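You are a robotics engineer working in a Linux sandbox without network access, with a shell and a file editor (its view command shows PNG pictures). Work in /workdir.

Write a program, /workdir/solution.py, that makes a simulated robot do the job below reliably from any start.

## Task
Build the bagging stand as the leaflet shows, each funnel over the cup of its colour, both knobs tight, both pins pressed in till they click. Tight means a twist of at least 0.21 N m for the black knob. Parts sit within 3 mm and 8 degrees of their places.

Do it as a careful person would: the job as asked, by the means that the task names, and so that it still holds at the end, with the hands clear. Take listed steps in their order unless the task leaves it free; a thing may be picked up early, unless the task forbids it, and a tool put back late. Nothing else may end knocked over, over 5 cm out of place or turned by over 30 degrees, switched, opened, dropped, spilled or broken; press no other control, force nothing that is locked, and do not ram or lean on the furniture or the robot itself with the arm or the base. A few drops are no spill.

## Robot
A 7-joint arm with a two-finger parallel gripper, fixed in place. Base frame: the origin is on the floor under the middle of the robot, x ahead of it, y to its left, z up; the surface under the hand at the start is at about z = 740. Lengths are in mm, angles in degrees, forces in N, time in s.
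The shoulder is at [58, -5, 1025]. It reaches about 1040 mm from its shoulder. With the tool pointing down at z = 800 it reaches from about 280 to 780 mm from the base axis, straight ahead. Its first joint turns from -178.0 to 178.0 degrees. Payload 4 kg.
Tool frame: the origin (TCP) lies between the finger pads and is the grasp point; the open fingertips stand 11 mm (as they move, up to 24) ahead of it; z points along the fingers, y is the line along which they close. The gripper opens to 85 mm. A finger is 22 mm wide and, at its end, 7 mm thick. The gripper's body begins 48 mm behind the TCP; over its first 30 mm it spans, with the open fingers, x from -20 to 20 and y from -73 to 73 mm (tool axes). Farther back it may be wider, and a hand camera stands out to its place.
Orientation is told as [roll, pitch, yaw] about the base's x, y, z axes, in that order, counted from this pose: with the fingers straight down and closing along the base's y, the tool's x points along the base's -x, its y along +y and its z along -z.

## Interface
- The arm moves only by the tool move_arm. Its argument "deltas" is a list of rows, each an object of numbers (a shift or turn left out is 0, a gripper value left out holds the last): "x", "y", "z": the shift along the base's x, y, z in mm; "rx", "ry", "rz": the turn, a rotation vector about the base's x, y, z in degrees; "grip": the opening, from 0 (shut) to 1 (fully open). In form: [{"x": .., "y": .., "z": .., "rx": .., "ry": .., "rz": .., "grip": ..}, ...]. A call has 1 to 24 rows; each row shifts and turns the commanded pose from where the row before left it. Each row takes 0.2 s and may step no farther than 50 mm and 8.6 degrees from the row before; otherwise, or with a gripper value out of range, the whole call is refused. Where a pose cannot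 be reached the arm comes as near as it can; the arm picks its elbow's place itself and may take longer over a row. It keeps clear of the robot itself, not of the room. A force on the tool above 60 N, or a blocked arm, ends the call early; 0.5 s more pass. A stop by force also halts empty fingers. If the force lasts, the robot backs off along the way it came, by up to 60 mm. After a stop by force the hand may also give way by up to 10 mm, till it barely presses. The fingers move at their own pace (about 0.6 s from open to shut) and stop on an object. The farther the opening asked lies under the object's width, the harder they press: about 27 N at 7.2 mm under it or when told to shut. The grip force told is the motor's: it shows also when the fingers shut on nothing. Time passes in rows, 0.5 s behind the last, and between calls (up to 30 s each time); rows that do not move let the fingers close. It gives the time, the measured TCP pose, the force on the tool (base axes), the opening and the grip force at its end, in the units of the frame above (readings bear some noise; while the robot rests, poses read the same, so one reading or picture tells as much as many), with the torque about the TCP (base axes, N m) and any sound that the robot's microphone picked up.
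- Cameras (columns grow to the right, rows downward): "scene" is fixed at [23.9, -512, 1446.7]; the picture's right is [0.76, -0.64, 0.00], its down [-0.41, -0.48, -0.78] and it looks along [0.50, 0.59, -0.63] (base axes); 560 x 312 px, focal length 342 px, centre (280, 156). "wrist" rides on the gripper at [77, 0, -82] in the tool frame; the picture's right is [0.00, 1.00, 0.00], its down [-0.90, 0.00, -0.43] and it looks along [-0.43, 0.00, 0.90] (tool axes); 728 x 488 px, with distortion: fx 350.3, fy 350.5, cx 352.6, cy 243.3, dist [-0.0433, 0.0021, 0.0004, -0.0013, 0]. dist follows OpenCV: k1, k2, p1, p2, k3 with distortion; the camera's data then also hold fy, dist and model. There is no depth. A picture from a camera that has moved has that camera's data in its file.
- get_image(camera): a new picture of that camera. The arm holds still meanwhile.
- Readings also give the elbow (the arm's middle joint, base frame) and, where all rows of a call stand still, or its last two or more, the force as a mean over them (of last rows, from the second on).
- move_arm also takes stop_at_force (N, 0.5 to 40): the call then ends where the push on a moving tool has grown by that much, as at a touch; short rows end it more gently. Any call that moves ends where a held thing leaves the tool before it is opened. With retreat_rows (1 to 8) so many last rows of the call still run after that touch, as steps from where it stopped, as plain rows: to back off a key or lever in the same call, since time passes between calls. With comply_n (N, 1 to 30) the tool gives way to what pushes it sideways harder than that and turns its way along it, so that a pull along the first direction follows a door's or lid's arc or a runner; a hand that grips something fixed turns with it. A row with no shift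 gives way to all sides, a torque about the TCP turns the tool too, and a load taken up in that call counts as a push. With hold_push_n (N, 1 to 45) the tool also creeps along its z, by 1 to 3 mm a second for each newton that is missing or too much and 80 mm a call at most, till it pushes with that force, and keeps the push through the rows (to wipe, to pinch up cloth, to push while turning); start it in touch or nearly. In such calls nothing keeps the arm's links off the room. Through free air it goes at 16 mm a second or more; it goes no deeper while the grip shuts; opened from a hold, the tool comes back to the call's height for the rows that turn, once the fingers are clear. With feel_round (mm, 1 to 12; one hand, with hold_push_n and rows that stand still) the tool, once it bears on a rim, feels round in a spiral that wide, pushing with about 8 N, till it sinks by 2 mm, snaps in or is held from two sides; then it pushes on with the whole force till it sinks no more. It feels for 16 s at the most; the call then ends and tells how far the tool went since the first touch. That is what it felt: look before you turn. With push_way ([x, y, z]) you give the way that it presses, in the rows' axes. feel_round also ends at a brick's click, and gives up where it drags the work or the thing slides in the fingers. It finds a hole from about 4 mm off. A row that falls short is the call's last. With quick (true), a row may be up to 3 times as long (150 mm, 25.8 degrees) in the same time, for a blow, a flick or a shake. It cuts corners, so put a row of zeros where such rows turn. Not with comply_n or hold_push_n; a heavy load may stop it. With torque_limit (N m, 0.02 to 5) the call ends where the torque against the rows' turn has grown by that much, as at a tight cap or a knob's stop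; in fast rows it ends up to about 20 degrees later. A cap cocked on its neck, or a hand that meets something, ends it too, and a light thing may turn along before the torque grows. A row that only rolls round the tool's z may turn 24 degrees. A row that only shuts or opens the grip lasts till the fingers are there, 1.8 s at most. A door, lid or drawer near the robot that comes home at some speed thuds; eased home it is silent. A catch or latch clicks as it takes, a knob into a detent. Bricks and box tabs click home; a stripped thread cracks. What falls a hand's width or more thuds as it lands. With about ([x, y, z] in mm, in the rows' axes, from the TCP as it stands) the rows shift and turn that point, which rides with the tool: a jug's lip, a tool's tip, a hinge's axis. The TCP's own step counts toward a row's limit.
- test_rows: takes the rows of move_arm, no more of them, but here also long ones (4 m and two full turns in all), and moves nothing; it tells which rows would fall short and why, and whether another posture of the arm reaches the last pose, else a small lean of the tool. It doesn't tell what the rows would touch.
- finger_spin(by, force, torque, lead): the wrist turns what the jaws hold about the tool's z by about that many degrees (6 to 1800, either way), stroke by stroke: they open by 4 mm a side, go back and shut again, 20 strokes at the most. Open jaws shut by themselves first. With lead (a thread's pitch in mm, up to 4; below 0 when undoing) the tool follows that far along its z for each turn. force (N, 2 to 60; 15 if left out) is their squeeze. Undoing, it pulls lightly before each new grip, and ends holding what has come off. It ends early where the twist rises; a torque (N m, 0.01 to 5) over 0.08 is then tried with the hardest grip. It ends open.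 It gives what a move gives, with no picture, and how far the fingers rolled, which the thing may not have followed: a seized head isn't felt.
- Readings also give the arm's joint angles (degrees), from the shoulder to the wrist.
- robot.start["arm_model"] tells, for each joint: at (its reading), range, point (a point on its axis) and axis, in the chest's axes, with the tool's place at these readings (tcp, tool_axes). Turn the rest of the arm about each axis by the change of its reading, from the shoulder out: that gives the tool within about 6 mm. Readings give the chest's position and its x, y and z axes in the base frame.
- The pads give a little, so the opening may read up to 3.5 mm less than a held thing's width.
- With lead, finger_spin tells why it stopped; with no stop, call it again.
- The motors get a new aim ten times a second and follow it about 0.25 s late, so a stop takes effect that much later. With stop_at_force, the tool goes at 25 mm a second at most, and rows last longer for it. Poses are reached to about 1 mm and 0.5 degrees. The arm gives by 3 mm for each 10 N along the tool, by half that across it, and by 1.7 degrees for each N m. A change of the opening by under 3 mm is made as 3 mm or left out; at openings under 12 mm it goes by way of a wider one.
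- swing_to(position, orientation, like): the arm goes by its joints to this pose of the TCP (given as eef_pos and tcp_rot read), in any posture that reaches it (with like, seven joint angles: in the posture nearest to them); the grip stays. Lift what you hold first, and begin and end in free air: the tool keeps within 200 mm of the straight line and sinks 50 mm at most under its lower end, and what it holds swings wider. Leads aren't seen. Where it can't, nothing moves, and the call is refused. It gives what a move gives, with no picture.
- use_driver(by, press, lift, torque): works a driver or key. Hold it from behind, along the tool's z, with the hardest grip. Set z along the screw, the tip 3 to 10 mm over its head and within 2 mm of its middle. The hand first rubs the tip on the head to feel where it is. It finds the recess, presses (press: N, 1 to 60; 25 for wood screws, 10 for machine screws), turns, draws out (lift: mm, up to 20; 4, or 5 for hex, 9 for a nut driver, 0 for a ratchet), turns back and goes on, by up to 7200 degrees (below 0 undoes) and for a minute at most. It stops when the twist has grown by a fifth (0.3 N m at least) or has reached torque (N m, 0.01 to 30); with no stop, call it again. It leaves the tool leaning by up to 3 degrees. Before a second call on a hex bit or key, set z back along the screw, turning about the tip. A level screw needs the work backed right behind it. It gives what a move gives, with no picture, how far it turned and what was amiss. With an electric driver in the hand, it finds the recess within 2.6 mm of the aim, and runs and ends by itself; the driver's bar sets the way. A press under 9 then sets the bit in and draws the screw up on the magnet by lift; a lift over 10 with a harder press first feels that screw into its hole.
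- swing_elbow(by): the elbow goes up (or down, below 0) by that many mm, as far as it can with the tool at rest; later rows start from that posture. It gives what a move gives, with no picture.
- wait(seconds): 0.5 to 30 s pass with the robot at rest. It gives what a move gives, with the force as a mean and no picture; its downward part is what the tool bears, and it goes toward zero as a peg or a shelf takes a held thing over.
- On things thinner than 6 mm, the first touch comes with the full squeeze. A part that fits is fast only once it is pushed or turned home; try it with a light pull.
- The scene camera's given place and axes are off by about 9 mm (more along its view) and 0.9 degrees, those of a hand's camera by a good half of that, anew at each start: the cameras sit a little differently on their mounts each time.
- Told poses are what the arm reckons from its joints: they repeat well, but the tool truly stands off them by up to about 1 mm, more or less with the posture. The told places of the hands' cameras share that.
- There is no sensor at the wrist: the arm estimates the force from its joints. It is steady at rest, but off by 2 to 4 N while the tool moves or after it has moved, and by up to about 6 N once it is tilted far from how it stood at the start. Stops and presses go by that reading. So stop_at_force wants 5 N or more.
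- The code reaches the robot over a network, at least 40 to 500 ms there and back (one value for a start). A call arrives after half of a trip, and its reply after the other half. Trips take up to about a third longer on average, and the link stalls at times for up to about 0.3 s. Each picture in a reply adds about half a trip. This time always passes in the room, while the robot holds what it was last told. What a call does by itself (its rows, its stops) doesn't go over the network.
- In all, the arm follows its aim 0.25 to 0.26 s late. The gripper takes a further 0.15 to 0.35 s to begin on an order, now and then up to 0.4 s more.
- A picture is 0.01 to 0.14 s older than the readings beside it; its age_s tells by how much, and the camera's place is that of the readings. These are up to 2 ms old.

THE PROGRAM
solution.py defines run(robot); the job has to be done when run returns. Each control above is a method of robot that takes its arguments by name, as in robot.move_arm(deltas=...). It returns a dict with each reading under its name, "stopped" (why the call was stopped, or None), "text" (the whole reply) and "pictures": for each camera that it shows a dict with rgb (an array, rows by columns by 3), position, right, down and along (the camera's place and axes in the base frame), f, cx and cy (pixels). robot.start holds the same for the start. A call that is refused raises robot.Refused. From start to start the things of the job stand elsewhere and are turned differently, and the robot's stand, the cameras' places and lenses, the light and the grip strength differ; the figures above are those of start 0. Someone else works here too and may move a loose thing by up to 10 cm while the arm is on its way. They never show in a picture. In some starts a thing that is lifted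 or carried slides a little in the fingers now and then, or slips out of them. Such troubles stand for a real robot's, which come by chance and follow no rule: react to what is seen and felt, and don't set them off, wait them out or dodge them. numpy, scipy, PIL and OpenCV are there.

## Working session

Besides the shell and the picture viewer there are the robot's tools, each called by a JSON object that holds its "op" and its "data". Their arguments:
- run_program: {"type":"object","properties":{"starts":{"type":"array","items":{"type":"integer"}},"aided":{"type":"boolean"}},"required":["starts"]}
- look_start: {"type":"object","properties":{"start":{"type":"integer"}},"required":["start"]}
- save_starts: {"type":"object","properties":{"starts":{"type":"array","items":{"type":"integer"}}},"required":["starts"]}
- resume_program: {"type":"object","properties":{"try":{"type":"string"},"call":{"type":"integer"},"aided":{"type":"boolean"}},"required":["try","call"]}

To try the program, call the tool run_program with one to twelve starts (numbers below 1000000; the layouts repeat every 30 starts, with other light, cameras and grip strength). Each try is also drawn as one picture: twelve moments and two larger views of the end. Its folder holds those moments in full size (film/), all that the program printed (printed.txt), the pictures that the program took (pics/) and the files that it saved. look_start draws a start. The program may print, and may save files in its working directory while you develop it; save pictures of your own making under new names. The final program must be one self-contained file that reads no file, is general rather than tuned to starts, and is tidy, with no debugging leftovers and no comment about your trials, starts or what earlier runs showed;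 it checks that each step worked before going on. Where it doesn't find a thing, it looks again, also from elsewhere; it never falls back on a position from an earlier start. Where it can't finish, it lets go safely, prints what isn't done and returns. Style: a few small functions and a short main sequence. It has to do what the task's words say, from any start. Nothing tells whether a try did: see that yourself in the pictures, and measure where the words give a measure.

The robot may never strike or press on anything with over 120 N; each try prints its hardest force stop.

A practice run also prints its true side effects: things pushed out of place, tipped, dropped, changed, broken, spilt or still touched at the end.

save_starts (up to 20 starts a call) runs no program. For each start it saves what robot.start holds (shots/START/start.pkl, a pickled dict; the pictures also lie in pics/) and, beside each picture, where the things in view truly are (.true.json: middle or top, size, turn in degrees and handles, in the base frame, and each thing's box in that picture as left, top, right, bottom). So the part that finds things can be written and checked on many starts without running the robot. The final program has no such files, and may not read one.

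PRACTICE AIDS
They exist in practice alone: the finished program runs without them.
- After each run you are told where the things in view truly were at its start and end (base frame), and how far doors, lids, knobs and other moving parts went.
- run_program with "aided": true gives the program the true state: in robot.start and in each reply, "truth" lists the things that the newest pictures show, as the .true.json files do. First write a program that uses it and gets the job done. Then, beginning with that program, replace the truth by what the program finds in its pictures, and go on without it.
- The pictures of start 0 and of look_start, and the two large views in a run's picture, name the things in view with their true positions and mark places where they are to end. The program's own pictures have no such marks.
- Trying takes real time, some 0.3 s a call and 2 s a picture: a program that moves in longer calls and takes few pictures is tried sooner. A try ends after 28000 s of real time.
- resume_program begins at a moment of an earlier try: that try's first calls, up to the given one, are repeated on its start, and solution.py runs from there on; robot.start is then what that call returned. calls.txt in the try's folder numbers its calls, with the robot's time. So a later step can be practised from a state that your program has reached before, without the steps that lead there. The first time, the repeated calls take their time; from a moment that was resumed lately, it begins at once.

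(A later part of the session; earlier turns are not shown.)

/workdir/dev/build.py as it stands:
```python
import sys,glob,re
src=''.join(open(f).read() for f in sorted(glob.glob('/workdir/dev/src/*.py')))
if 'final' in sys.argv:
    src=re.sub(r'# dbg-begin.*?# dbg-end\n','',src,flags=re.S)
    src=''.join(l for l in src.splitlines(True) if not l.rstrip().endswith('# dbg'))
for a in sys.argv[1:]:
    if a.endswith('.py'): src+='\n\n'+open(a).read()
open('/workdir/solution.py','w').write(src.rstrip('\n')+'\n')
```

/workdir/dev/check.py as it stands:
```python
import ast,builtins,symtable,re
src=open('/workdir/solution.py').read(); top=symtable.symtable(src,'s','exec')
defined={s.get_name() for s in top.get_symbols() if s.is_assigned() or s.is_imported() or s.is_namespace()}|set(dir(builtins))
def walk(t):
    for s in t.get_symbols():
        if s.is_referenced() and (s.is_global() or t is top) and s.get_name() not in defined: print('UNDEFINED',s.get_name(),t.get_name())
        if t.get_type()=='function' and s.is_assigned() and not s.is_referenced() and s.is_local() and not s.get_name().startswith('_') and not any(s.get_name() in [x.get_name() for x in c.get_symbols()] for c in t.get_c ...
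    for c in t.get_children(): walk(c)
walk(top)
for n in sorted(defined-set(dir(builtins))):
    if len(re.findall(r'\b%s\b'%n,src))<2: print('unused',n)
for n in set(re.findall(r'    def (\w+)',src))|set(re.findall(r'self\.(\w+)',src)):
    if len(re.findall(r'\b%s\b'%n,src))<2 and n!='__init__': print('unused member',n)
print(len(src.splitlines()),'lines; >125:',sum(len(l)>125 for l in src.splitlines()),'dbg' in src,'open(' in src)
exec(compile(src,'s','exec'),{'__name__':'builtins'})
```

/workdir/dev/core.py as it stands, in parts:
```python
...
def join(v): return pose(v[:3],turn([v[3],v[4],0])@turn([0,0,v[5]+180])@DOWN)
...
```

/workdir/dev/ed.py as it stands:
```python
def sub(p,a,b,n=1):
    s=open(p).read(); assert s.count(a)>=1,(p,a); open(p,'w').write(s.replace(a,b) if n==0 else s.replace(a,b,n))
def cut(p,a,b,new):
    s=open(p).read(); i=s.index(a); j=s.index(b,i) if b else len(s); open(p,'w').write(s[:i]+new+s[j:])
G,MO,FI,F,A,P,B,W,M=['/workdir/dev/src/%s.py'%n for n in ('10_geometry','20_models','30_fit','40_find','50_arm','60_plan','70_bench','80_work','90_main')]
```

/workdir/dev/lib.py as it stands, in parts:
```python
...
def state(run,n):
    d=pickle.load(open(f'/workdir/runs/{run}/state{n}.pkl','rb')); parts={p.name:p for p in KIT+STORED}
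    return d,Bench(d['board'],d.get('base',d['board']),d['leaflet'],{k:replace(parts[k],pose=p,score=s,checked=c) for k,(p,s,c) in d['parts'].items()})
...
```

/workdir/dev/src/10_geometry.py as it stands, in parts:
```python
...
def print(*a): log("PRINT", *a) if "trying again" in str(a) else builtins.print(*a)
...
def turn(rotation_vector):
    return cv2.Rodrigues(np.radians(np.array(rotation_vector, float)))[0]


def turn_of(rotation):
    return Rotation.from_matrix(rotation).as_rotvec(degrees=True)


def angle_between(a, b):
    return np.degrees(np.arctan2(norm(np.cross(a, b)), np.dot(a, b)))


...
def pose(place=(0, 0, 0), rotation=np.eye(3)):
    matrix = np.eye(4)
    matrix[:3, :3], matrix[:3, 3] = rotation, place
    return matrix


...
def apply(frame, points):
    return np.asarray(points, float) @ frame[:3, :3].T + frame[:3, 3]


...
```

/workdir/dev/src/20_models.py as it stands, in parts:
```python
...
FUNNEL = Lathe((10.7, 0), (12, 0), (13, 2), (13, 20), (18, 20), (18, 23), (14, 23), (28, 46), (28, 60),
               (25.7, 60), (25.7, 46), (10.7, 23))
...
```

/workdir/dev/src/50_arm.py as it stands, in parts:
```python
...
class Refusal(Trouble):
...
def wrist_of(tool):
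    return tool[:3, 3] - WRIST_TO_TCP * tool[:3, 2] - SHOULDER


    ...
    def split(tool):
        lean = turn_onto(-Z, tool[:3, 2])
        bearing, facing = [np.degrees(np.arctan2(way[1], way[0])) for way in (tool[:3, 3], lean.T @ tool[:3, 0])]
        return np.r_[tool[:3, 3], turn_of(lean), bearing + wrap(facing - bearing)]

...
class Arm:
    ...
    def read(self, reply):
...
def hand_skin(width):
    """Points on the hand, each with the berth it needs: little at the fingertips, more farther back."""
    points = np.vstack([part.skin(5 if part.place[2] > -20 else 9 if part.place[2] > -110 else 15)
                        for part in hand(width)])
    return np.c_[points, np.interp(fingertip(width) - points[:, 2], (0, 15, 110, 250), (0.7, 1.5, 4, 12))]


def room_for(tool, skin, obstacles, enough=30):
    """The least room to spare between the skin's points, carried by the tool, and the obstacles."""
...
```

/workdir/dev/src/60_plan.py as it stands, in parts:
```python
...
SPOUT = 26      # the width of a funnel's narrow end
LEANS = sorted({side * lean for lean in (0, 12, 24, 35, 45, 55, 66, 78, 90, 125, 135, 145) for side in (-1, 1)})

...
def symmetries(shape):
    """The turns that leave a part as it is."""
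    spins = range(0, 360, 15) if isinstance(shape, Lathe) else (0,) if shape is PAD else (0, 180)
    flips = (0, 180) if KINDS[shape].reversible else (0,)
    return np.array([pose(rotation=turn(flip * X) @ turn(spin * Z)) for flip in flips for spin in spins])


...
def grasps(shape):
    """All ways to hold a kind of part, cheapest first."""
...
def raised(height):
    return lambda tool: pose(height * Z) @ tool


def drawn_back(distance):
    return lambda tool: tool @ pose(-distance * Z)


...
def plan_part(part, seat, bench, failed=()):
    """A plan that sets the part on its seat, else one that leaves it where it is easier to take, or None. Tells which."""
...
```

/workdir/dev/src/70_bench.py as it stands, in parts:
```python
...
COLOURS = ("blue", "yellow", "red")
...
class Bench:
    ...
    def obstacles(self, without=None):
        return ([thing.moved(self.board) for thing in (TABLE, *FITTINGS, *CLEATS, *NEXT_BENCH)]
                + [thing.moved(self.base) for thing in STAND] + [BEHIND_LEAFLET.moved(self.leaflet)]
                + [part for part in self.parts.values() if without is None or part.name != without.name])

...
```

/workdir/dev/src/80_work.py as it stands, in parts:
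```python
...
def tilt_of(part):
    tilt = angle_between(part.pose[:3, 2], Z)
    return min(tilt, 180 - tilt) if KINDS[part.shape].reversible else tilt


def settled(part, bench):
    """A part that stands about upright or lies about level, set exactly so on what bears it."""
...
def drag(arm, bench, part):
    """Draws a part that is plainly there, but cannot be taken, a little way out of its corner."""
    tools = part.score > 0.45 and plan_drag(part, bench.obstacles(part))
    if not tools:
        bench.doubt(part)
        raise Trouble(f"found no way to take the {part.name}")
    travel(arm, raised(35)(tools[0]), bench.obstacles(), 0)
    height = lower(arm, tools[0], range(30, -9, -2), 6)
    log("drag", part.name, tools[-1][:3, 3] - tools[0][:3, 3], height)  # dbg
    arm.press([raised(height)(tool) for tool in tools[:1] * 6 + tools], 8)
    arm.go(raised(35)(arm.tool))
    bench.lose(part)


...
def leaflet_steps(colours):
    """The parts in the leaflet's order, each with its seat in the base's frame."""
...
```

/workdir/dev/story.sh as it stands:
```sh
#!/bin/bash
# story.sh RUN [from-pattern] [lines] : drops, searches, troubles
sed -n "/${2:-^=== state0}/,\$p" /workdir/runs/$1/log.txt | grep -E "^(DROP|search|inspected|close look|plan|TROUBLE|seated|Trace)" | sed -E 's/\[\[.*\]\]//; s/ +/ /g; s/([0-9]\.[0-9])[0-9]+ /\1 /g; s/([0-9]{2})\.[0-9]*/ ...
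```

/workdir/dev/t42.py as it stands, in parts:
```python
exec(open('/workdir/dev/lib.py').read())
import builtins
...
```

```bash
cd /workdir && sed -i 's/part.score > 0.45 and plan_drag/part.score > FOUND and plan_drag/' dev/src/80_work.py; for r in 043_start306 044_start309 035_start201 038_start223; do echo == $r; grep -B11 -m1 "^TROUBLE the .* washer is not in the fingers" runs/$r/log.txt | grep -v -E "look$|^PRINT" | sed -E 's/ +/ /g; s/\[[^]]*\. [^]]*\. [^]]*\. [^]]*\. [^]]*\]//' | cut -c1-125; grep -A40 -m1 "^TROUBLE the .* washer is not in the fingers" runs/$r/log.txt | grep -E "^(inspected|plan)" | head -2| sed -E 's/ +/ /g'; done
```

```text
== 043_start306
inspected 0.55 [ 10.12 167.63 10.64] 32.17 | truth [ 0.7 1.6 -0.5] tilt 33
plan right washer False 3.90 38 leans 9.10 24.00
#233 [468.6 493.8 894.3]  [0.4 2.1 0.3] 38.10 t=457/550 
#234 [467.2 502. 819.3]  [0.1 0.9 0.1] 38.10 t=459/551 
confirm right washer 0.72 [-0.14 0.76 -0.03] 0.83 | truth [ 0.9 0.9 -0.5] tilt 33
#236 [467.6 502.8 813.9]  [0.8 0.9 1.1] 38.10 t=460/552 
#237 [465.6 497.3 774.4]  [ 0.5 3.2 -1.2] 37.70 t=463/554 
#238 [465.7 498.3 778.3]  [0.5 2.8 2.9] 0.00 t=464/558 
TROUBLE the right washer is not in the fingers 
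inspected 0.77 [ 9.23 170.01 7.42] 26.24 | truth [0.7 2.3 1.7] tilt 27
plan right washer False 5.08 38 leans 12.47 24.00
== 044_start309
=== state6 at call 187 time 372.20 real 548
plan left washer True 2.07 38 leans 0.00 0.00
#188 [611.9 -0.5 911.4]  [-0.8 0. -0.3] 38.00 t=380/553 
#189 [638.5 -62.7 810.9]  [-1.3 0.7 -0.4] 38.00 t=383/556 
confirm left washer 0.70 [ 0.21 -0.08 -0.03] 0.02 | truth [-0.9 0. -0.7] tilt 0
#191 [638.8 -62.8 806.1]  [-1.7 -0.5 1.2] 38.00 t=384/557 
#192 [639.4 -64.6 806.3]  [-1.5 -1. 0.6] 38.00 t=385/558 
#193 [638.9 -64.5 766.6]  [-1.4 -1.7 0.5] 38.00 t=388/560 
#194 [638.9 -64.6 766.6]  [-2.2 -1.4 0.5] 0.00 t=389/561 
TROUBLE the left washer is not in the fingers 
inspected 0.54 [256.46 193.23 2.1 ] 1.54 | truth [-0.4 -0.2 1.4] tilt 0
plan left washer True 1.04 38 leans 0.00 0.00
== 035_start201
board 0.73 [-0.08 0.02 -0.44] [ 0. -0. 0.06]
seated? bridge 0.64 [ 0.05 0.16 -0.43] 0.15 | truth [-0.2 0.1 -0.2] tilt 0
=== state6 at call 144 time 261.10 real 544
plan left washer True 4.13 38 leans 12.00 12.00
#145 [758.8 332.1 812.8]  [ 0. 0.1 -2.7] 38.40 t=269/555 
confirm left washer 0.73 [-0.56 0.48 -0.04] 0.04 | truth [ 0.5 0.1 -0.3] tilt 0
#147 [759.2 333.1 808.2]  [ 0.2 0.4 -2.5] 38.40 t=270/557 
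#148 [759. 332.4 806.7]  [ 0.7 1.3 -1.7] 38.40 t=271/558 
#149 [766.6 336.6 766.6]  [-1.1 1.4 -3.1] 38.40 t=274/560 
#150 [767. 336.7 767.8]  [ 0.1 0.3 -3.4] 0.00 t=275/563 stopped in row 1: the held thing left the tool; the commande 
TROUBLE the left washer is not in the fingers 
inspected 0.89 [252.28 255.21 2.75] 0.20 | truth [0.6 0. 1.1] tilt 0
plan left washer False 3.73 38 leans 24.00 24.00
== 038_start223
#228 [ 548.3 -258.4 861.5]  [-1.1 0.5 2. ] 85.20 t=416/543 
inspected 0.57 [374.4 134.87 12.25] 44.61 | truth [ 0.4 -0.8 -2.8] tilt 43
plan right washer True 3.02 38 leans 32.61 12.00
#230 [ 594.6 -282. 811.9]  [-2.1 3.3 -0.1] 38.00 t=426/553 
confirm right washer 0.71 [ 0.49 -1.34 -0.04] 2.13 | truth [-0.1 0.5 -2.7] tilt 43
#232 [ 596.9 -281. 806.4]  [-1.2 2.9 0.2] 38.00 t=427/554 
#233 [ 595.8 -280.5 805.4]  [-1.6 1.6 0.4] 38.00 t=428/555 
#234 [ 595.5 -258.3 772.2]  [-1.4 1. 0.6] 37.60 t=431/556 
#235 [ 594.9 -260.4 774.5]  [-1.6 -0.7 4. ] 0.00 t=433/560 
TROUBLE the right washer is not in the fingers 
inspected 0.59 [378.38 146.39 7.02] 28.35 | truth [-0.2 -1.9 1.5] tilt 29
plan right washer True 2.90 38 leans 28.35 0.00
```

```bash
cd /workdir && python dev/build.py && echo "dict(fast=True, drops=dict(cup=0.05, rest=0.3))" > options.txt && grep -n "range(14)" solution.py
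```

```text
2062:    for _ in range(14):
```

{"op": "run_program", "data": {"starts": [320,324,327,329], "aided": true}}

```text
start 320: the program ran to its end; ended at 1188 s after 629 calls; force stops 0; side effects: none; picture: runs/048_start320/film.png
truly, at the start (base frame, mm): funnel bridge middle [360.0, 330.0, 765.0], turned -90.0 degrees; blue catch cup middle [490.0, 535.0, 777.0], turned -90.0 degrees; blue stand funnel middle [666.0, 638.0, 761.0], turned -98.0 degrees; yellow catch cup middle [580.0, 535.0, 777.0], turned -90.0 degrees; yellow stand funnel middle [416.0, 682.0, 779.0], turned -172.0 degrees; red catch cup middle [327.0, 549.0, 775.0], turned 32.0 degrees; red stand funnel middle [334.0, 651.0, 779.0], turned -89.0 degrees; spacer tube middle [660.0, 88.0, 749.0], turned -97.0 degrees; thick washer middle [624.0, 231.0, 750.0], turned 21.0 degrees; spacer tube middle [772.0, 14.0, 775.0], turned -122.0 degrees; thick washer middle [558.0, 28.0, 753.0], turned -62.0 degrees; bag pad middle [350.0, 70.0, 762.0], turned -90.0 degrees; brass keeper bar middle [484.0, -46.0, 753.0], turned -131.0 degrees; black knob middle [683.0, 56.0, 749.0], turned 0.0 degrees; black knob middle [417.0, 0.0, 758.0], turned 175.0 degrees; bag pin middle [590.0, 42.0, 777.0], turned -90.0 degrees
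truly, at the end (base frame, mm): funnel bridge middle [557.0, 332.0, 839.0], turned -90.0 degrees; blue catch cup middle [558.0, 403.0, 779.0], turned -78.0 degrees; blue stand funnel middle [558.0, 403.0, 853.0], turned 124.0 degrees; yellow catch cup middle [557.0, 330.0, 779.0], turned -111.0 degrees; yellow stand funnel middle [558.0, 332.0, 853.0], turned 168.0 degrees; red catch cup middle [558.0, 259.0, 779.0], turned 33.0 degrees; red stand funnel middle [557.0, 260.0, 853.0], turned -103.0 degrees; spacer tube middle [558.0, 207.0, 800.0], turned -110.0 degrees; thick washer middle [558.0, 455.0, 847.0], turned 120.0 degrees; spacer tube middle [558.0, 455.0, 800.0], turned -67.0 degrees; bag pad middle [471.0, 332.0, 770.0], turned -90.0 degrees; brass keeper bar middle [472.0, 391.0, 782.0], turned -90.0 degrees; black knob middle [557.0, 455.0, 867.0], turned -48.0 degrees; black knob middle [558.0, 207.0, 867.0], turned 87.0 degrees; bag pin middle [488.0, 391.0, 779.0], turned -30.0 degrees; bag pin middle [455.0, 391.0, 779.0], turned -55.0 degrees
The stand is built.

start 324: the program ran to its end; ended at 1242 s after 685 calls; force stops 0; side effects: none; picture: runs/048_start324/film.png
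truly, at the start (base frame, mm): funnel bridge middle [339.0, 240.0, 765.0], turned -45.0 degrees; blue catch cup middle [286.0, 477.0, 777.0], turned -45.0 degrees; blue stand funnel middle [230.0, 696.0, 761.0], turned 8.0 degrees; yellow catch cup middle [381.0, 656.0, 766.0], turned -71.0 degrees; yellow stand funnel middle [172.0, 353.0, 779.0], turned -175.0 degrees; red catch cup middle [81.0, 530.0, 771.0], turned 15.0 degrees; red stand funnel middle [219.0, 544.0, 781.0], turned -45.0 degrees; spacer tube middle [815.0, 137.0, 758.0], turned -87.0 degrees; thick washer middle [641.0, 206.0, 753.0], turned 0.0 degrees; spacer tube middle [663.0, 261.0, 784.0], turned 100.0 degrees; thick washer middle [709.0, 118.0, 753.0], turned -51.0 degrees; bag pad middle [516.0, 50.0, 762.0], turned -45.0 degrees; brass keeper bar middle [585.0, 156.0, 755.0], turned 1.0 degrees; black knob middle [751.0, 236.0, 749.0], turned 173.0 degrees; black knob middle [614.0, 54.0, 758.0], turned -119.0 degrees; bag pin middle [706.0, 199.0, 777.0], turned -45.0 degrees
truly, at the end (base frame, mm): funnel bridge middle [480.0, 381.0, 839.0], turned -45.0 degrees; blue catch cup middle [428.0, 432.0, 779.0], turned -7.0 degrees; blue stand funnel middle [428.0, 432.0, 853.0], turned 149.0 degrees; yellow catch cup middle [479.0, 381.0, 779.0], turned -91.0 degrees; yellow stand funnel middle [479.0, 381.0, 853.0], turned 111.0 degrees; red catch cup middle [531.0, 329.0, 779.0], turned -104.0 degrees; red stand funnel middle [531.0, 330.0, 853.0], turned -167.0 degrees; thick washer middle [392.0, 468.0, 847.0], turned 17.0 degrees; spacer tube middle [566.0, 292.0, 800.0], turned 15.0 degrees; thick washer middle [567.0, 292.0, 847.0], turned -31.0 degrees; bag pad middle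 [418.0, 320.0, 770.0], turned -45.0 degrees; brass keeper bar middle [376.0, 362.0, 782.0], turned -44.0 degrees; black knob middle [391.0, 468.0, 867.0], turned 159.0 degrees; black knob middle [567.0, 293.0, 867.0], turned 165.0 degrees; bag pin middle [387.0, 373.0, 779.0], turned -12.0 degrees; bag pin middle [365.0, 351.0, 779.0], turned 28.0 degrees
The stand is built.

start 327: the program ran to its end; ended at 1164 s after 662 calls; force stops 0; side effects: none; picture: runs/048_start327/film.png
truly, at the start (base frame, mm): funnel bridge middle [375.0, 276.0, 765.0], turned -45.0 degrees; blue catch cup middle [195.0, 393.0, 775.0], turned -155.0 degrees; blue stand funnel middle [385.0, 709.0, 761.0], turned -105.0 degrees; yellow catch cup middle [385.0, 576.0, 777.0], turned -45.0 degrees; yellow stand funnel middle [135.0, 482.0, 779.0], turned -28.0 degrees; red catch cup middle [299.0, 241.0, 771.0], turned -109.0 degrees; red stand funnel middle [255.0, 580.0, 781.0], turned -45.0 degrees; spacer tube middle [722.0, 218.0, 784.0], turned 130.0 degrees; thick washer middle [684.0, 239.0, 753.0], turned -2.0 degrees; spacer tube middle [711.0, 265.0, 784.0], turned -45.0 degrees; thick washer middle [733.0, 156.0, 753.0], turned -83.0 degrees; bag pad middle [551.0, 85.0, 762.0], turned -45.0 degrees; brass keeper bar middle [683.0, 53.0, 754.0], turned 65.0 degrees; black knob middle [822.0, 303.0, 749.0], turned -47.0 degrees; black knob middle [590.0, 251.0, 758.0], turned -134.0 degrees; bag pin middle [741.0, 235.0, 777.0], turned -45.0 degrees
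truly, at the end (base frame, mm): funnel bridge middle [514.0, 416.0, 839.0], turned -45.0 degrees; blue catch cup middle [463.0, 467.0, 779.0], turned -119.0 degrees; blue stand funnel middle [464.0, 467.0, 853.0], turned 132.0 degrees; yellow catch cup middle [515.0, 416.0, 779.0], turned -66.0 degrees; yellow stand funnel middle [515.0, 416.0, 853.0], turned -103.0 degrees; red catch cup middle [565.0, 365.0, 779.0], turned -60.0 degrees; red stand funnel middle [566.0, 365.0, 853.0], turned -118.0 degrees; spacer tube middle [428.0, 504.0, 800.0], turned 166.0 degrees; thick washer middle [427.0, 504.0, 847.0], turned 53.0 degrees; spacer tube middle [603.0, 328.0, 800.0], turned -31.0 degrees; thick washer middle [602.0, 328.0, 847.0], turned -75.0 degrees; bag pad middle [453.0, 355.0, 770.0], turned -45.0 degrees; brass keeper bar middle [412.0, 398.0, 782.0], turned -45.0 degrees; black knob middle [602.0, 328.0, 867.0], turned 9.0 degrees; black knob middle [427.0, 503.0, 867.0], turned -5.0 degrees; bag pin middle [423.0, 409.0, 779.0], turned -11.0 degrees
The stand is built.

start 329: the program ran to its end; ended at 929 s after 496 calls; force stops 0; side effects: none; picture: runs/048_start329/film.png
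truly, at the start (base frame, mm): funnel bridge middle [233.0, 346.0, 765.0], turned -45.0 degrees; blue catch cup middle [180.0, 583.0, 777.0], turned -45.0 degrees; blue stand funnel middle [177.0, 714.0, 781.0], turned -45.0 degrees; yellow catch cup middle [234.0, 776.0, 766.0], turned -128.0 degrees; yellow stand funnel middle [-4.0, 511.0, 779.0], turned 99.0 degrees; red catch cup middle [78.0, 742.0, 770.0], turned -163.0 degrees; red stand funnel middle [113.0, 651.0, 781.0], turned -45.0 degrees; spacer tube middle [472.0, 489.0, 775.0], turned -55.0 degrees; thick washer middle [517.0, 438.0, 750.0], turned 133.0 degrees; spacer tube middle [576.0, 275.0, 784.0], turned -49.0 degrees; thick washer middle [555.0, 340.0, 753.0], turned 133.0 degrees; bag pad middle [410.0, 156.0, 762.0], turned -45.0 degrees; brass keeper bar middle [480.0, 237.0, 755.0], turned 170.0 degrees; black knob middle [654.0, 310.0, 750.0], turned -79.0 degrees; black knob middle [598.0, 173.0, 750.0], turned -100.0 degrees; bag pin middle [600.0, 305.0, 777.0], turned -45.0 degrees
truly, at the end (base frame, mm): funnel bridge middle [373.0, 486.0, 839.0], turned -45.0 degrees; blue catch cup middle [322.0, 537.0, 779.0], turned -21.0 degrees; blue stand funnel middle [323.0, 537.0, 853.0], turned -38.0 degrees; yellow catch cup middle [373.0, 487.0, 779.0], turned -132.0 degrees; yellow stand funnel middle [374.0, 486.0, 853.0], turned 96.0 degrees; red stand funnel middle [425.0, 435.0, 853.0], turned -44.0 degrees; spacer tube middle [286.0, 574.0, 800.0], turned -30.0 degrees; thick washer middle [285.0, 574.0, 847.0], turned -85.0 degrees; bag pad middle [311.0, 425.0, 770.0], turned -45.0 degrees; brass keeper bar middle [270.0, 468.0, 782.0], turned 136.0 degrees; black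 knob middle [285.0, 574.0, 867.0], turned -164.0 degrees; bag pin middle [281.0, 479.0, 779.0], turned 148.0 degrees; bag pin middle [258.0, 456.0, 779.0], turned -14.0 degrees; bagging stand work board middle [304.0, 417.0, 755.0], turned -45.0 degrees; stand base middle [343.0, 457.0, 806.0], turned -45.0 degrees; bagging stand leaflet middle [582.0, 607.0, 873.0], turned -54.0 degrees
The stand is built.
```

```bash
cd /workdir; for s in 320 324 327 329; do echo == $s; grep -E "^(DROP|TROUBLE|drag)" runs/048_start$s/log.txt | grep -v "on purpose" | sed -E 's/\[.*//; s/stopped on the way.*left the tool.*/slip/; s/TROUBLE/T/' | tr '\n' ';' | cut -c1-600; echo; done
```

```text
== 320
DROP right tube ;DROP left washer ;T found no way to take the blue funnel ;DROP near pin ;T the near pin is not where it seemed to be ;T slip;DROP pad ;

== 324
DROP left tube ;DROP right tube ;DROP left knob ;drag left knob ;DROP blue funnel ;DROP red funnel ;T slip;T the pad has shifted in the fingers ;DROP pad ;

== 327
DROP left washer ;DROP right washer ;DROP left knob ;DROP right knob ;T slip;T slip;DROP keeper ;T the fingers met something over the keeper ;

== 329
DROP right tube ;DROP right knob ;T slip;DROP near pin ;
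```

```bash
cd /workdir && dev/story.sh 048_start320 "^=== state10" 12; echo; dev/story.sh 048_start324 "^=== state15" 14; grep -B6 "pad has shifted" runs/048_start324/log.txt | grep -E "^held" | cut -c1-120; echo; dev/story.sh 048_start327 "^=== state16" 12
```

```text
inspected 0.7 [-308 206 21] 71 | truth [-0.6 0.4 -0.2] tilt 71
TROUBLE found no way to take the blue funnel 
search blue funnel 3 0.5 [-309 205 23]
search blue funnel 11 0.7 [-308 207 20]
inspected 0.5 [-308 206 20] 71 | truth [-0.4 0.5 1.7] tilt 71
plan blue funnel False 6.8 72  33 0.00
inspected 0.6 [9.4 25 47] 71 | truth [-0.5 0.2 -0.9] tilt 71
plan blue funnel True 3.1 72  47 24
seated? blue funnel 0.8 [0.2 -0.2 -0.14] 0.1 | truth [-1.7 2.4 0.4] tilt 0
plan yellow funnel True 1.3 72  12 12
seated? yellow funnel 0.8 [0.0 0.9 -0.27] 0.2 | truth [-0.1 2. 0. ] tilt 0
plan red funnel True 0.7 72  0.0 0.00

plan pad True 2.5 72  0.0 5.50
TROUBLE slip
search pad 3 0.7 [157 -61 16]
inspected 0.8 [157 -61 16] 1.2 | truth [-0.1 0.2 2.8] tilt 4
plan pad True 3.1 72  0.0 5.50
TROUBLE the pad has shifted in the fingers 
DROP pad [466 185 857]
TROUBLE dropped on purpose 
search pad 3 0.7 [135 -49 19]
inspected 0.7 [134 -49 19 ] 18 | truth [1.2 -1. 3.4] tilt 19
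plan pad True 3.3 72  18 5.50
seated? pad 0.8 [-0.6 0.8 -1.54] 1.2 | truth [-0.8 1.1 0.2] tilt 0
plan keeper True 6.1 34  24 24
seated? keeper 0.7 [0.2 -0.2 -0.7 ] 0.1 | truth [0.8 1. 0.8] tilt 0
held 0.74 [-0.98 -0.05  4.49] [-0.08  2.96  0.11] | truth [ 1.4 -1.9  0.9] tilt 6

inspected 0.6 [378 -34 13] 15 | truth [0.8 -0.3 1. ] tilt 16
plan keeper True 1.2 34  5.9 12
TROUBLE slip
search keeper 3 0.6 [234 -11 15]
inspected 0.5 [232 -10 12] 0.5 | truth [1.2 -0.6 2.9] tilt 0
plan keeper False 1.0 70  0.0 0.00
plan keeper True 1.9 34  12 12
DROP keeper [544 221 833]
TROUBLE dropped on purpose 
search keeper 3 0.7 [171 -9.7 18]
inspected 0.6 [170 -10 18] 82 | truth [1.6 -0.8 0.5] tilt 90
plan keeper False 7.2 70  37 45
```

```bash
cd /workdir && cat > dev/t44.py <<'E'
exec(open('/workdir/dev/lib.py').read())
import sys,glob,builtins
by={}
for r in sorted(glob.glob('runs/*/state0.pkl')):
    run=r.split('/')[1]; by[int(run.split('start')[1])%30]=run
if sys.argv[1]=='list': builtins.print(sorted(set(range(30))-set(by))); sys.exit()
rng=np.random.default_rng(0)
for lay in sorted(by)[int(sys.argv[1])::2] if len(sys.argv)<3 else map(int,sys.argv[2:]):
    d,b=state(by[lay],0); out=[]
    for part,seat in leaflet_steps(COLOURS):
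        p=b.parts.get(part.name)
        if p is not None:
            p=settled(p,b); costs=[]
            for k in range(5):
                q=p if k==0 else settled(replace(p,pose=pose(p.place+rng.normal(0,.6,3),turn(rng.normal(0,1.2,3))@p.pose[:3,:3])),b)
                plan,direct=plan_part(q,b.base@seat,b); costs.append(round(float(plan.cost),1) if plan else None)
                if k==0 and plan and plan.cost<5: break
            if len(costs)>1 and (None in costs or max(costs)>8): out.append(f"{p.name} {apply(inv(b.board),p.place).round()} t{tilt_of(p):.0f} {costs}")
        b.parts[part.name]=replace(part,pose=b.base@seat)
    builtins.print(lay,by[lay],'; '.join(out),flush=True)
E
python dev/t44.py list; (OMP_NUM_THREADS=1 python dev/t44.py 0 > /tmp/p0.txt 2>&1 &  OMP_NUM_THREADS=1 python dev/t44.py 1 > /tmp/p1.txt 2>&1; wait); cat /tmp/p0.txt /tmp/p1.txt | sort -n
```

```text
[]
Still running in the background as job /tmp/bash_jobs.1000/fdc2bbb605f2 (pid 32183).
```

```bash
cat /tmp/p0.txt /tmp/p1.txt | sort -n
```

```text
0 042_start300 
1 039_start211 
2 042_start302 
3 043_start303 
4 044_start304 blue funnel [-358.  221.   18.] t72 [6.6, 10.6, 6.6, 6.4, 10.6]
5 042_start305 
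6 043_start306 left tube [282. 203.   9.] t90 [7.7, 7.7, 8.2, 8.0, 7.5]; right tube [236. 201.   9.] t90 [7.8, 8.2, 8.0, 7.5, 8.0]
7 042_start307 
8 043_start308 
9 044_start309 right tube [-46. 193.  18.] t75 [14.4, 13.9, 13.9, 14.3, 14.6]
10 027_start130 
11 034_start161 
12 034_start162 
13 041_start223 
14 043_start314 
15 035_start195 
16 044_start316 
17 035_start197 left tube [ 42. 194.  17.] t78 [14.3, 16.2, 13.6, 13.9, 13.2]
19 035_start199 
21 035_start201 right washer [296. 162.  12.] t61 [7.3, 7.5, 7.6, 9.7, 7.7]
23 036_start203 
25 036_start205 
27 048_start327 
29 048_start329 
```

```bash
cat /tmp/p0.txt | tail -7; ps aux | grep t44 | head -3 | cut -c1-120
```

```text
16 044_start316 
18 044_start318 keeper [  78. -182.    9.] t89 [5.5, 5.4, 8.4, 6.2, 5.4]
20 048_start320 blue funnel [-308.  207.   20.] t71 [None, 12.0, 12.0, None, 11.9]
22 036_start202 
24 048_start324 left tube [409. 163.  20.] t74 [10.1, 8.8, 12.4, 8.9, 8.8]
26 037_start206 
28 037_start208 
agent    32730  0.0  0.0   4320  2604 ?        S    06:00   0:00 grep t44
```

```bash
cd /workdir && cat > dev/t45.py <<'E'
exec(open('/workdir/dev/lib.py').read())
import builtins,collections
d,b=state('048_start320',10); p=b.parts['blue funnel']; seat=leaflet_steps(COLOURS)[10][1]
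builtins.print(apply(inv(b.board),p.place),b.board[:3,:3].T@p.pose[:3,2],p.place,apply(inv(b.board),b.leaflet[:3,3]),turn_of((inv(b.board)@b.leaflet)[:3,:3]))
obs=b.obstacles(p)
for g in grasps(FUNNEL):
    why=collections.Counter()
    for S in symmetries(FUNNEL):
        t=p.pose@S@g.tool
        if t[2,2]>-0.53: continue
        r=norm(wrist_of(t)); 
        hit=[o.name for o in obs if min(room_for(w(t),hand_skin(g.width+8),[o],3) for w in (raised(20),drawn_back(0),drawn_back(15),drawn_back(45)))<0]
        if r<740 and len(hit)<2 : why[(round(r),round(angle_between(t[:3,2],-Z)),*hit)]+=1
    if why: builtins.print(g.width,g.lean,round(g.cost,1),list(why))
E
python dev/t45.py | cut -c1-220
```

```text
[-308.11  207.82   21.1 ] [0.19 0.93 0.33] [667.76 637.28 760.38] [ -3.95 239.76  -0.79] [ 0.57 -0.23  3.91]
56 -78 3.9 [(728, 37, 'table')]
26 -78 4.2 [(698, 37, 'table')]
26 78 4.2 [(698, 37, 'table')]
56 -90 4.5 [(736, 30), (685, 42, 'table')]
56 90 4.5 [(736, 30)]
56 -78 4.5 [(725, 37, 'table')]
56 -90 5.1 [(734, 30), (681, 42, 'table')]
56 90 5.1 [(734, 30)]
26 -90 5.4 [(708, 30, 'table')]
26 90 5.4 [(708, 30, 'table')]
```

```bash
cd /workdir && cat > /tmp/e.py <<'E'
exec(open('/workdir/dev/ed.py').read())
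sub(P,'(0, 12, 24, 35, 45, 55, 66, 78, 90, 125, 135, 145)','(0, 12, 24, 35, 45, 55, 66, 78, 90, 102, 114, 125, 135, 145)')
E
python /tmp/e.py; python dev/t45.py | cut -c1-200 | tail -8; (OMP_NUM_THREADS=1 timeout 500 python dev/t44.py 0 20 4 > /tmp/p0.txt 2>&1 &  OMP_NUM_THREADS=1 timeout 500 python dev/t44.py 1 24 9 > /tmp/p1.txt 2>&1; wait); cat /tmp/p0.txt /tmp/p1.txt | sort -n
```

```text
56 90 5.1 [(734, 30)]
26 -90 5.4 [(708, 30, 'table')]
26 90 5.4 [(708, 30, 'table')]
56 -102 5.7 [(705, 38), (651, 49, 'table')]
56 102 5.7 [(705, 38), (651, 49, 'table')]
56 114 5.7 [(694, 49, 'table'), (644, 57, 'table')]
56 -114 6.3 [(690, 49, 'rack')]
56 114 6.3 [(690, 49), (639, 57, 'table')]
4 044_start304 
9 044_start309 right tube [-46. 193.  18.] t75 [14.4, 14.4, 13.9, 14.1, 14.4]
20 048_start320 
24 048_start324 left tube [409. 163.  20.] t74 [10.1, 9.0, 12.5, 12.7, 8.8]
```

```bash
cd /workdir && python dev/build.py final && awk 'length>125{print FILENAME": "FNR": "$0}' solution.py; grep -n "#" solution.py | grep -v -- "-----" | cut -c1-170; python dev/check.py | grep -v "unused local"; python dev/build.py
```

```text
solution.py: 812:     """How much a pin stands out: from any blend of what lies on its two sides and, if it lies, from what is past its ends."""
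155:    checked: bool = False   # whether its pose is known well enough to take it
156:    hints: tuple = ()       # poses in which it may well be found
157:    grazable: float = 0.0   # by how much its berth may be cut
208:# The board's frame lies on the table under the board's middle: x to the robot's right, y away from it.
209:# The stand's base is loose on the board; its frame is the same as long as it has not been pushed.
248:# The leaflet's frame lies on the table under the middle of its lower edge; the sheet leans back from there.
257:# The edges that the open fingers show to the hand camera, in the tool's frame.
977:        self.held, self.span = None, 0      # the part in the fingers (in the tool's frame) and its width between them
1156:    entry: float            # how far above its seat it begins to engage
1157:    holds: tuple            # (x, z, spin): where the pads take it, best first
1158:    depths: tuple           # how far the fingertips reach past that point, best first
1159:    lean: float             # the most that the hand may lean when it sets the part in
1161:    sides: tuple = (0,)     # how far off the pads' middle that point may lie
1162:    rights: tuple = ()      # tilts from which it falls flat by itself
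1163:    cant: float = 0         # how far it is rolled towards the robot on the way in, to keep the hand off the bridge
1176:RELEASE = 7     # how much the fingers open to let go
1177:SPOUT = 26      # the width of a funnel's narrow end
1183:    tool: np.ndarray        # in the part's frame
1187:    firm: bool = True       # whether the part can be pushed into a hole with it
1193:    opening: float          # of the fingers on the way to the part
1194:    pick: np.ndarray        # the tool's pose on the part
1195:    place: np.ndarray       # the tool's pose with the part at its goal
1412:OUTSKIRTS = [(580, -50, 20), (-540, -50, 20)]     # beside the board, where a part may have rolled
1422:    uneven: list = field(default_factory=list)          # spots where a part met something as it was set down
1423:    false_leads: list = field(default_factory=list)     # spots where a part seemed to be, but was not
unused run
2074 lines; >125: 1 False False
```

{"op": "run_program", "data": {"starts": [331,345,347,350], "aided": true}}

```text
start 331: the program ran to its end; ended at 1070 s after 609 calls; force stops 0; side effects: none; picture: runs/049_start331/film.png
truly, at the start (base frame, mm): funnel bridge middle [410.0, 30.0, 765.0], turned -90.0 degrees; blue catch cup middle [540.0, 235.0, 777.0], turned -90.0 degrees; blue stand funnel middle [707.0, 380.0, 770.0], turned -32.0 degrees; yellow catch cup middle [630.0, 235.0, 777.0], turned -90.0 degrees; yellow stand funnel middle [484.0, 375.0, 779.0], turned -51.0 degrees; red catch cup middle [385.0, 249.0, 775.0], turned -23.0 degrees; red stand funnel middle [361.0, 373.0, 779.0], turned -74.0 degrees; spacer tube middle [795.0, -203.0, 775.0], turned -17.0 degrees; thick washer middle [675.0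, -341.0, 749.0], turned -65.0 degrees; spacer tube middle [855.0, -230.0, 775.0], turned 146.0 degrees; thick washer middle [745.0, -225.0, 744.0], turned -64.0 degrees; bag pad middle [400.0, -230.0, 762.0], turned -90.0 degrees; brass keeper bar middle [585.0, -352.0, 752.0], turned -8.0 degrees; black knob middle [584.0, -247.0, 758.0], turned -44.0 degrees; black knob middle [528.0, -354.0, 752.0], turned -134.0 degrees; bag pin middle [640.0, -258.0, 777.0], turned -90.0 degrees
truly, at the end (base frame, mm): funnel bridge middle [608.0, 31.0, 839.0], turned -90.0 degrees; blue catch cup middle [608.0, 103.0, 779.0], turned -59.0 degrees; blue stand funnel middle [608.0, 103.0, 853.0], turned -13.0 degrees; yellow catch cup middle [608.0, 30.0, 779.0], turned -119.0 degrees; yellow stand funnel middle [608.0, 31.0, 853.0], turned -48.0 degrees; red catch cup middle [608.0, -42.0, 779.0], turned -117.0 degrees; red stand funnel middle [608.0, -42.0, 853.0], turned -163.0 degrees; spacer tube middle [608.0, -94.0, 800.0], turned 86.0 degrees; spacer tube middle [608.0, 155.0, 800.0], turned 0.0 degrees; thick washer middle [607.0, 154.0, 847.0], turned -113.0 degrees; bag pad middle [521.0, 31.0, 770.0], turned -90.0 degrees; brass keeper bar middle [521.0, 90.0, 782.0], turned 90.0 degrees; black knob middle [607.0, 154.0, 867.0], turned -68.0 degrees; bag pin middle [537.0, 90.0, 779.0], turned 139.0 degrees; bag pin middle [505.0, 90.0, 779.0], turned -14.0 degrees; bagging stand work board middle [510.0, 30.0, 755.0], turned -90.0 degrees
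The stand is built.

start 345: the program ran to its end; ended at 2010 s after 977 calls; force stops 0; side effects: none; picture: runs/049_start345/film.png
truly, at the start (base frame, mm): funnel bridge middle [339.0, 311.0, 765.0], turned -45.0 degrees; blue catch cup middle [286.0, 548.0, 777.0], turned -45.0 degrees; blue stand funnel middle [296.0, 750.0, 770.0], turned -114.0 degrees; yellow catch cup middle [350.0, 612.0, 777.0], turned -45.0 degrees; yellow stand funnel middle [109.0, 460.0, 779.0], turned 50.0 degrees; red catch cup middle [266.0, 277.0, 771.0], turned -2.0 degrees; red stand funnel middle [219.0, 615.0, 781.0], turned -45.0 degrees; spacer tube middle [610.0, 315.0, 784.0], turned -15.0 degrees; thick washer middle [724.0, 371.0, 744.0], turned -124.0 degrees; spacer tube middle [682.0, 403.0, 749.0], turned 124.0 degrees; thick washer middle [633.0, 258.0, 753.0], turned -45.0 degrees; bag pad middle [516.0, 120.0, 762.0], turned -45.0 degrees; brass keeper bar middle [506.0, 220.0, 755.0], turned 45.0 degrees; black knob middle [792.0, 375.0, 749.0], turned -128.0 degrees; black knob middle [323.0, 226.0, 752.0], turned -78.0 degrees; bag pin middle [706.0, 270.0, 777.0], turned -45.0 degrees
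truly, at the end (base frame, mm): funnel bridge middle [480.0, 452.0, 839.0], turned -45.0 degrees; blue catch cup middle [428.0, 503.0, 779.0], turned -9.0 degrees; blue stand funnel middle [429.0, 502.0, 853.0], turned -101.0 degrees; yellow catch cup middle [480.0, 451.0, 779.0], turned -67.0 degrees; yellow stand funnel middle [479.0, 452.0, 853.0], turned -26.0 degrees; red catch cup middle [530.0, 401.0, 779.0], turned 31.0 degrees; red stand funnel middle [531.0, 401.0, 853.0], turned -104.0 degrees; spacer tube middle [392.0, 538.0, 800.0], turned 121.0 degrees; thick washer middle [392.0, 539.0, 847.0], turned -3.0 degrees; bag pad middle [417.0, 390.0, 770.0], turned -46.0 degrees; brass keeper bar middle [377.0, 434.0, 782.0], turned 135.0 degrees; black knob middle [392.0, 539.0, 867.0], turned -138.0 degrees; black knob middle [567.0, 363.0, 867.0], turned -39.0 degrees; bag pin middle [388.0, 444.0, 779.0], turned 180.0 degrees; bag pin middle [365.0, 422.0, 779.0], turned -11.0 degrees; bagging stand work board middle [410.0, 382.0, 755.0], turned -45.0 degrees
The stand is built.

start 347: the program ran to its end; ended at 1025 s after 594 calls; force stops 0; side effects: none; picture: runs/049_start347/film.png
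truly, at the start (base frame, mm): funnel bridge middle [360.0, -70.0, 765.0], turned -90.0 degrees; blue catch cup middle [490.0, 135.0, 777.0], turned -90.0 degrees; blue stand funnel middle [591.0, 180.0, 779.0], turned -152.0 degrees; yellow catch cup middle [584.0, 350.0, 761.0], turned -6.0 degrees; yellow stand funnel middle [399.0, 274.0, 779.0], turned 124.0 degrees; red catch cup middle [282.0, 88.0, 771.0], turned 169.0 degrees; red stand funnel middle [490.0, 230.0, 781.0], turned -90.0 degrees; spacer tube middle [558.0, -391.0, 784.0], turned 22.0 degrees; thick washer middle [545.0, -311.0, 753.0], turned -133.0 degrees; spacer tube middle [655.0, -112.0, 756.0], turned -89.0 degrees; thick washer middle [560.0, -444.0, 750.0], turned 9.0 degrees; bag pad middle [350.0, -330.0, 762.0], turned -90.0 degrees; brass keeper bar middle [493.0, -414.0, 755.0], turned -18.0 degrees; black knob middle [752.0, -360.0, 749.0], turned -130.0 degrees; black knob middle [435.0, -407.0, 758.0], turned -141.0 degrees; bag pin middle [590.0, -358.0, 777.0], turned -90.0 degrees
truly, at the end (base frame, mm): funnel bridge middle [558.0, -71.0, 839.0], turned -90.0 degrees; blue catch cup middle [558.0, 3.0, 779.0], turned -55.0 degrees; blue stand funnel middle [558.0, 2.0, 853.0], turned -119.0 degrees; yellow catch cup middle [559.0, -70.0, 779.0], turned 122.0 degrees; yellow stand funnel middle [559.0, -70.0, 853.0], turned 43.0 degrees; red catch cup middle [558.0, -141.0, 779.0], turned -159.0 degrees; red stand funnel middle [558.0, -143.0, 853.0], turned -163.0 degrees; spacer tube middle [558.0, -194.0, 800.0], turned 51.0 degrees; thick washer middle [558.0, 54.0, 847.0], turned -128.0 degrees; spacer tube middle [559.0, 54.0, 800.0], turned 10.0 degrees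; thick washer middle [557.0, -194.0, 847.0], turned 71.0 degrees; bag pad middle [471.0, -71.0, 770.0], turned -91.0 degrees; brass keeper bar middle [472.0, -10.0, 782.0], turned -90.0 degrees; black knob middle [557.0, -194.0, 867.0], turned 94.0 degrees; black knob middle [558.0, 54.0, 867.0], turned -160.0 degrees; bag pin middle [488.0, -10.0, 779.0], turned -61.0 degrees
The stand is built.

start 350: the program ran to its end; ended at 2023 s after 1261 calls; force stops 0; side effects: none; picture: runs/049_start350/film.png
truly, at the start (base frame, mm): funnel bridge middle [360.0, 330.0, 765.0], turned -90.0 degrees; blue catch cup middle [490.0, 535.0, 777.0], turned -90.0 degrees; blue stand funnel middle [666.0, 638.0, 761.0], turned -98.0 degrees; yellow catch cup middle [580.0, 535.0, 777.0], turned -90.0 degrees; yellow stand funnel middle [416.0, 682.0, 779.0], turned -172.0 degrees; red catch cup middle [327.0, 549.0, 775.0], turned 32.0 degrees; red stand funnel middle [334.0, 651.0, 779.0], turned -89.0 degrees; spacer tube middle [660.0, 88.0, 749.0], turned -97.0 degrees; thick washer middle [624.0, 231.0, 750.0], turned 21.0 degrees; spacer tube middle [772.0, 14.0, 775.0], turned -122.0 degrees; thick washer middle [558.0, 28.0, 753.0], turned -62.0 degrees; bag pad middle [350.0, 70.0, 762.0], turned -90.0 degrees; brass keeper bar middle [484.0, -46.0, 753.0], turned -131.0 degrees; black knob middle [683.0, 56.0, 749.0], turned 0.0 degrees; black knob middle [417.0, 0.0, 758.0], turned 175.0 degrees; bag pin middle [590.0, 42.0, 777.0], turned -90.0 degrees
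truly, at the end (base frame, mm): funnel bridge middle [557.0, 330.0, 839.0], turned -90.0 degrees; blue catch cup middle [557.0, 403.0, 779.0], turned -81.0 degrees; blue stand funnel middle [907.0, 497.0, 761.0], turned 177.0 degrees; yellow catch cup middle [558.0, 331.0, 779.0], turned -103.0 degrees; yellow stand funnel middle [416.0, 682.0, 779.0], turned -172.0 degrees; red catch cup middle [558.0, 259.0, 779.0], turned 23.0 degrees; red stand funnel middle [334.0, 651.0, 779.0], turned -89.0 degrees; spacer tube middle [558.0, 207.0, 800.0], turned 50.0 degrees; spacer tube middle [558.0, 454.0, 800.0], turned -72.0 degrees; thick washer middle [558.0, 207.0, 847.0], turned -29.0 degrees; bag pad middle [350.0, 70.0, 762.0], turned -90.0 degrees; brass keeper bar middle [484.0, -46.0, 753.0], turned -131.0 degrees; black knob middle [557.0, 206.0, 867.0], turned 10.0 degrees; black knob middle [557.0, 454.0, 867.0], turned 120.0 degrees; bag pin middle [590.0, 42.0, 777.0], turned -90.0 degrees; bag pin middle [590.0, -2.0, 777.0], turned -90.0 degrees
Stopped: the blue funnel could not be fitted. Not fitted: blue funnel, yellow funnel, red funnel, far pin, near pin, pad, keeper.
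```

```bash
cd /workdir; for s in 331 345 347 350; do echo == $s; grep -E "^(DROP|TROUBLE|drag)" runs/049_start$s/log.txt | grep -v "on purpose" | sed -E 's/\[.*//; s/stopped on the way.*left the tool.*/slip/; s/TROUBLE/T/' | uniq | tr '\n' ';' | cut -c1-600; echo; done; dev/story.sh 049_start350 "^=== state10" 8
```

```text
== 331
DROP left tube ;DROP left washer ;DROP left knob ;DROP far pin ;

== 345
DROP right tube ;DROP bridge ;drag bridge ;DROP left knob ;DROP right knob ;DROP yellow funnel ;DROP red funnel ;DROP far pin ;T the far pin is not in the fingers ;T the far pin is not where it was ;T found no way to take the far pin ;T the far pin is not in the fingers ;T the far pin does not click and is taken to be upside down ;T slip;T the far pin is not home ;T the far pin is not in the fingers ;

== 347
DROP left tube ;T slip;DROP left knob ;DROP right knob ;DROP red funnel ;DROP near pin ;DROP keeper ;

== 350
DROP right knob ;DROP blue funnel ;T the blue funnel was not found ;

inspected 0.4 [-309 206 18] 71 | truth [1.4 -0.8 3. ] tilt 71
plan blue funnel False 7.7 72  36 12
DROP blue funnel [652 620 934]
TROUBLE dropped on purpose 
search blue funnel 3
search blue funnel 11 0.0 [-71 97 116]
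search blue funnel 3
search blue funnel 3
```

```bash
cd /workdir && sed -n '/^=== state13/,/^=== state14/p' runs/049_start345/log.txt | grep -E "^(DROP|inspected|close look|plan|TROUBLE|seated|pressed|confirm|set down)" | sed -E 's/\[\[.*\]\]//; s/ +/ /g; s/([0-9]\.[0-9])[0-9]+ /\1 /g; s/([0-9]{2})\.[0-9]*/\1/g; s/leans//; s/\[ /[/g; s/stopped on the way.*left the tool.*/slip/; s/far pin//' | cut -c1-100
```

```text
plan  True 0.7 22  12 12
confirm  0.8 [-0.0 2.1 -0.14] 0.3 | truth [1.1 -0.7 0.3] tilt 0
DROP  [705 269 926]
TROUBLE dropped on purpose 
inspected 0.4 [285 129 40] 4.3 | truth [2. 9.6 -12] tilt 90
plan  True 1.3 22  12 12
confirm  0.5 [2.0 -0.9 -0.61] 15 | truth [-0. 10 -21] tilt 90
TROUBLE the  is not in the fingers 
inspected 0.4 [280 132 40] 21 | truth [3.7 3.9 -12 ] tilt 90
plan  True 1.3 22  9.3 12
confirm  0.1 [0.7 0.3 -0.02] 3.0 | truth [2.9 3.5 -12 ] tilt 90
TROUBLE the  is not where it was 
inspected 0.3 [270 144 12] 103 | truth [2.5 -11 16 ] tilt 90
close look 119 0.7 [-2.0 -8.8 1.51] 34 2.2 | truth [4.5 -2.4 14] tilt 90
TROUBLE found no way to take the  
inspected 0.4 [285 128 44] 6.4 | truth [2.4 10 -16] tilt 90
plan  True 1.6 22  24 24
confirm  0.5 [-0.2 -2.3 -0.04] 3.0 | truth [2.7 13 -22] tilt 90
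TROUBLE the  is not in the fingers 
inspected 0.4 [317 123 24] 89 | truth [-16 36 3.5] tilt 90
close look 102 0.5 [-2.5 3.4 0.11] 34 1.4 | truth [-13 33 0.6] tilt 90
plan  False 7.8 22  2.7 0.01
confirm  0.4 [-2.7 3.0 0.01] 0.2 | truth [-11 30 1.1] tilt 90
set down at -4.15
inspected 0.8 [99 -6.1 28] 89 | truth [1.5 -0.8 -0.8] tilt 90
plan  False 6.6 22  0.1 0.01
confirm  0.8 [1.3 -1.2 -0.01] 0.1 | truth [0.2 0.4 0.2] tilt 90
set down at -3.32
inspected 0.7 [132 -4.6 28 ] 89 | truth [1.8 -0.9 -0.1] tilt 90
plan  True 6.5 22  45 45
confirm  0.6 [0.9 0.3 -0.05] 0.4 | truth [0.8 -1.2 0.2] tilt 90
pressed -1.52
pressed again True -0.97
pressed again True -6.37
TROUBLE the  does not click and is taken to be upside down 
plan  False 14 22  55 35
confirm  0.7 [-1.4 2.0 0.01] 1.8 | truth [4.6 1. 0.1] tilt 175
TROUBLE slip
inspected 0.6 [246 54 9.1 ] 83 | truth [-0.1 0.9 3. ] tilt 90
close look 104 0.4 [1.3 3.7 -0.2 ] 24 21 | truth [-1.5 -2.9 -2.8] tilt 90
plan  True 6.3 22  55 35
confirm  0.4 [0.0 -1.4 0. ] 1.6 | truth [-1.5 -1.5 -3.5] tilt 90
pressed -9.09
pressed again False -11
TROUBLE the  is not home 
inspected 0.5 [-72 16 27] 89 | truth [1.6 2.3 -0.9] tilt 90
close look 132 0.4 [-0.3 -0.9 -0.1 ] 15 25 | truth [1.9 3.2 -1.1] tilt 90
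plan  False 9.0 22  0.0 0.01
confirm  0.4 [0.3 -0.1 0.01] 0.2 | truth [1.5 3.4 -1.1] tilt 90
TROUBLE the  is not in the fingers 
inspected 0.6 [-71 14 28] 89 | truth [1.1 0.7 -1.7] tilt 90
close look 132 0.6 [0.5 0.3 -0.37] 51 28 | truth [0.5 0.3 -0.8] tilt 90
plan  False 7.9 22  0.0 0.01
confirm  0.6 [0.2 0.5 -0.02] 0.2 | truth [0.3 -0.2 -1. ] tilt 90
set down at -3.55
inspected 0.7 [135 -3.0 26 ] 88 | truth [0.6 -0.5 0. ] tilt 90
plan  True 5.9 22  45 45
confirm  0.5 [2.2 -2.4 -0.09] 0.1 | truth [-1.6 2. -0.9] tilt 90
pressed snap 3.44
seated?  0.6 [-0.4 -0.4 0.09] 0.3 | truth [3.2 1.1 1.5] tilt 1
```

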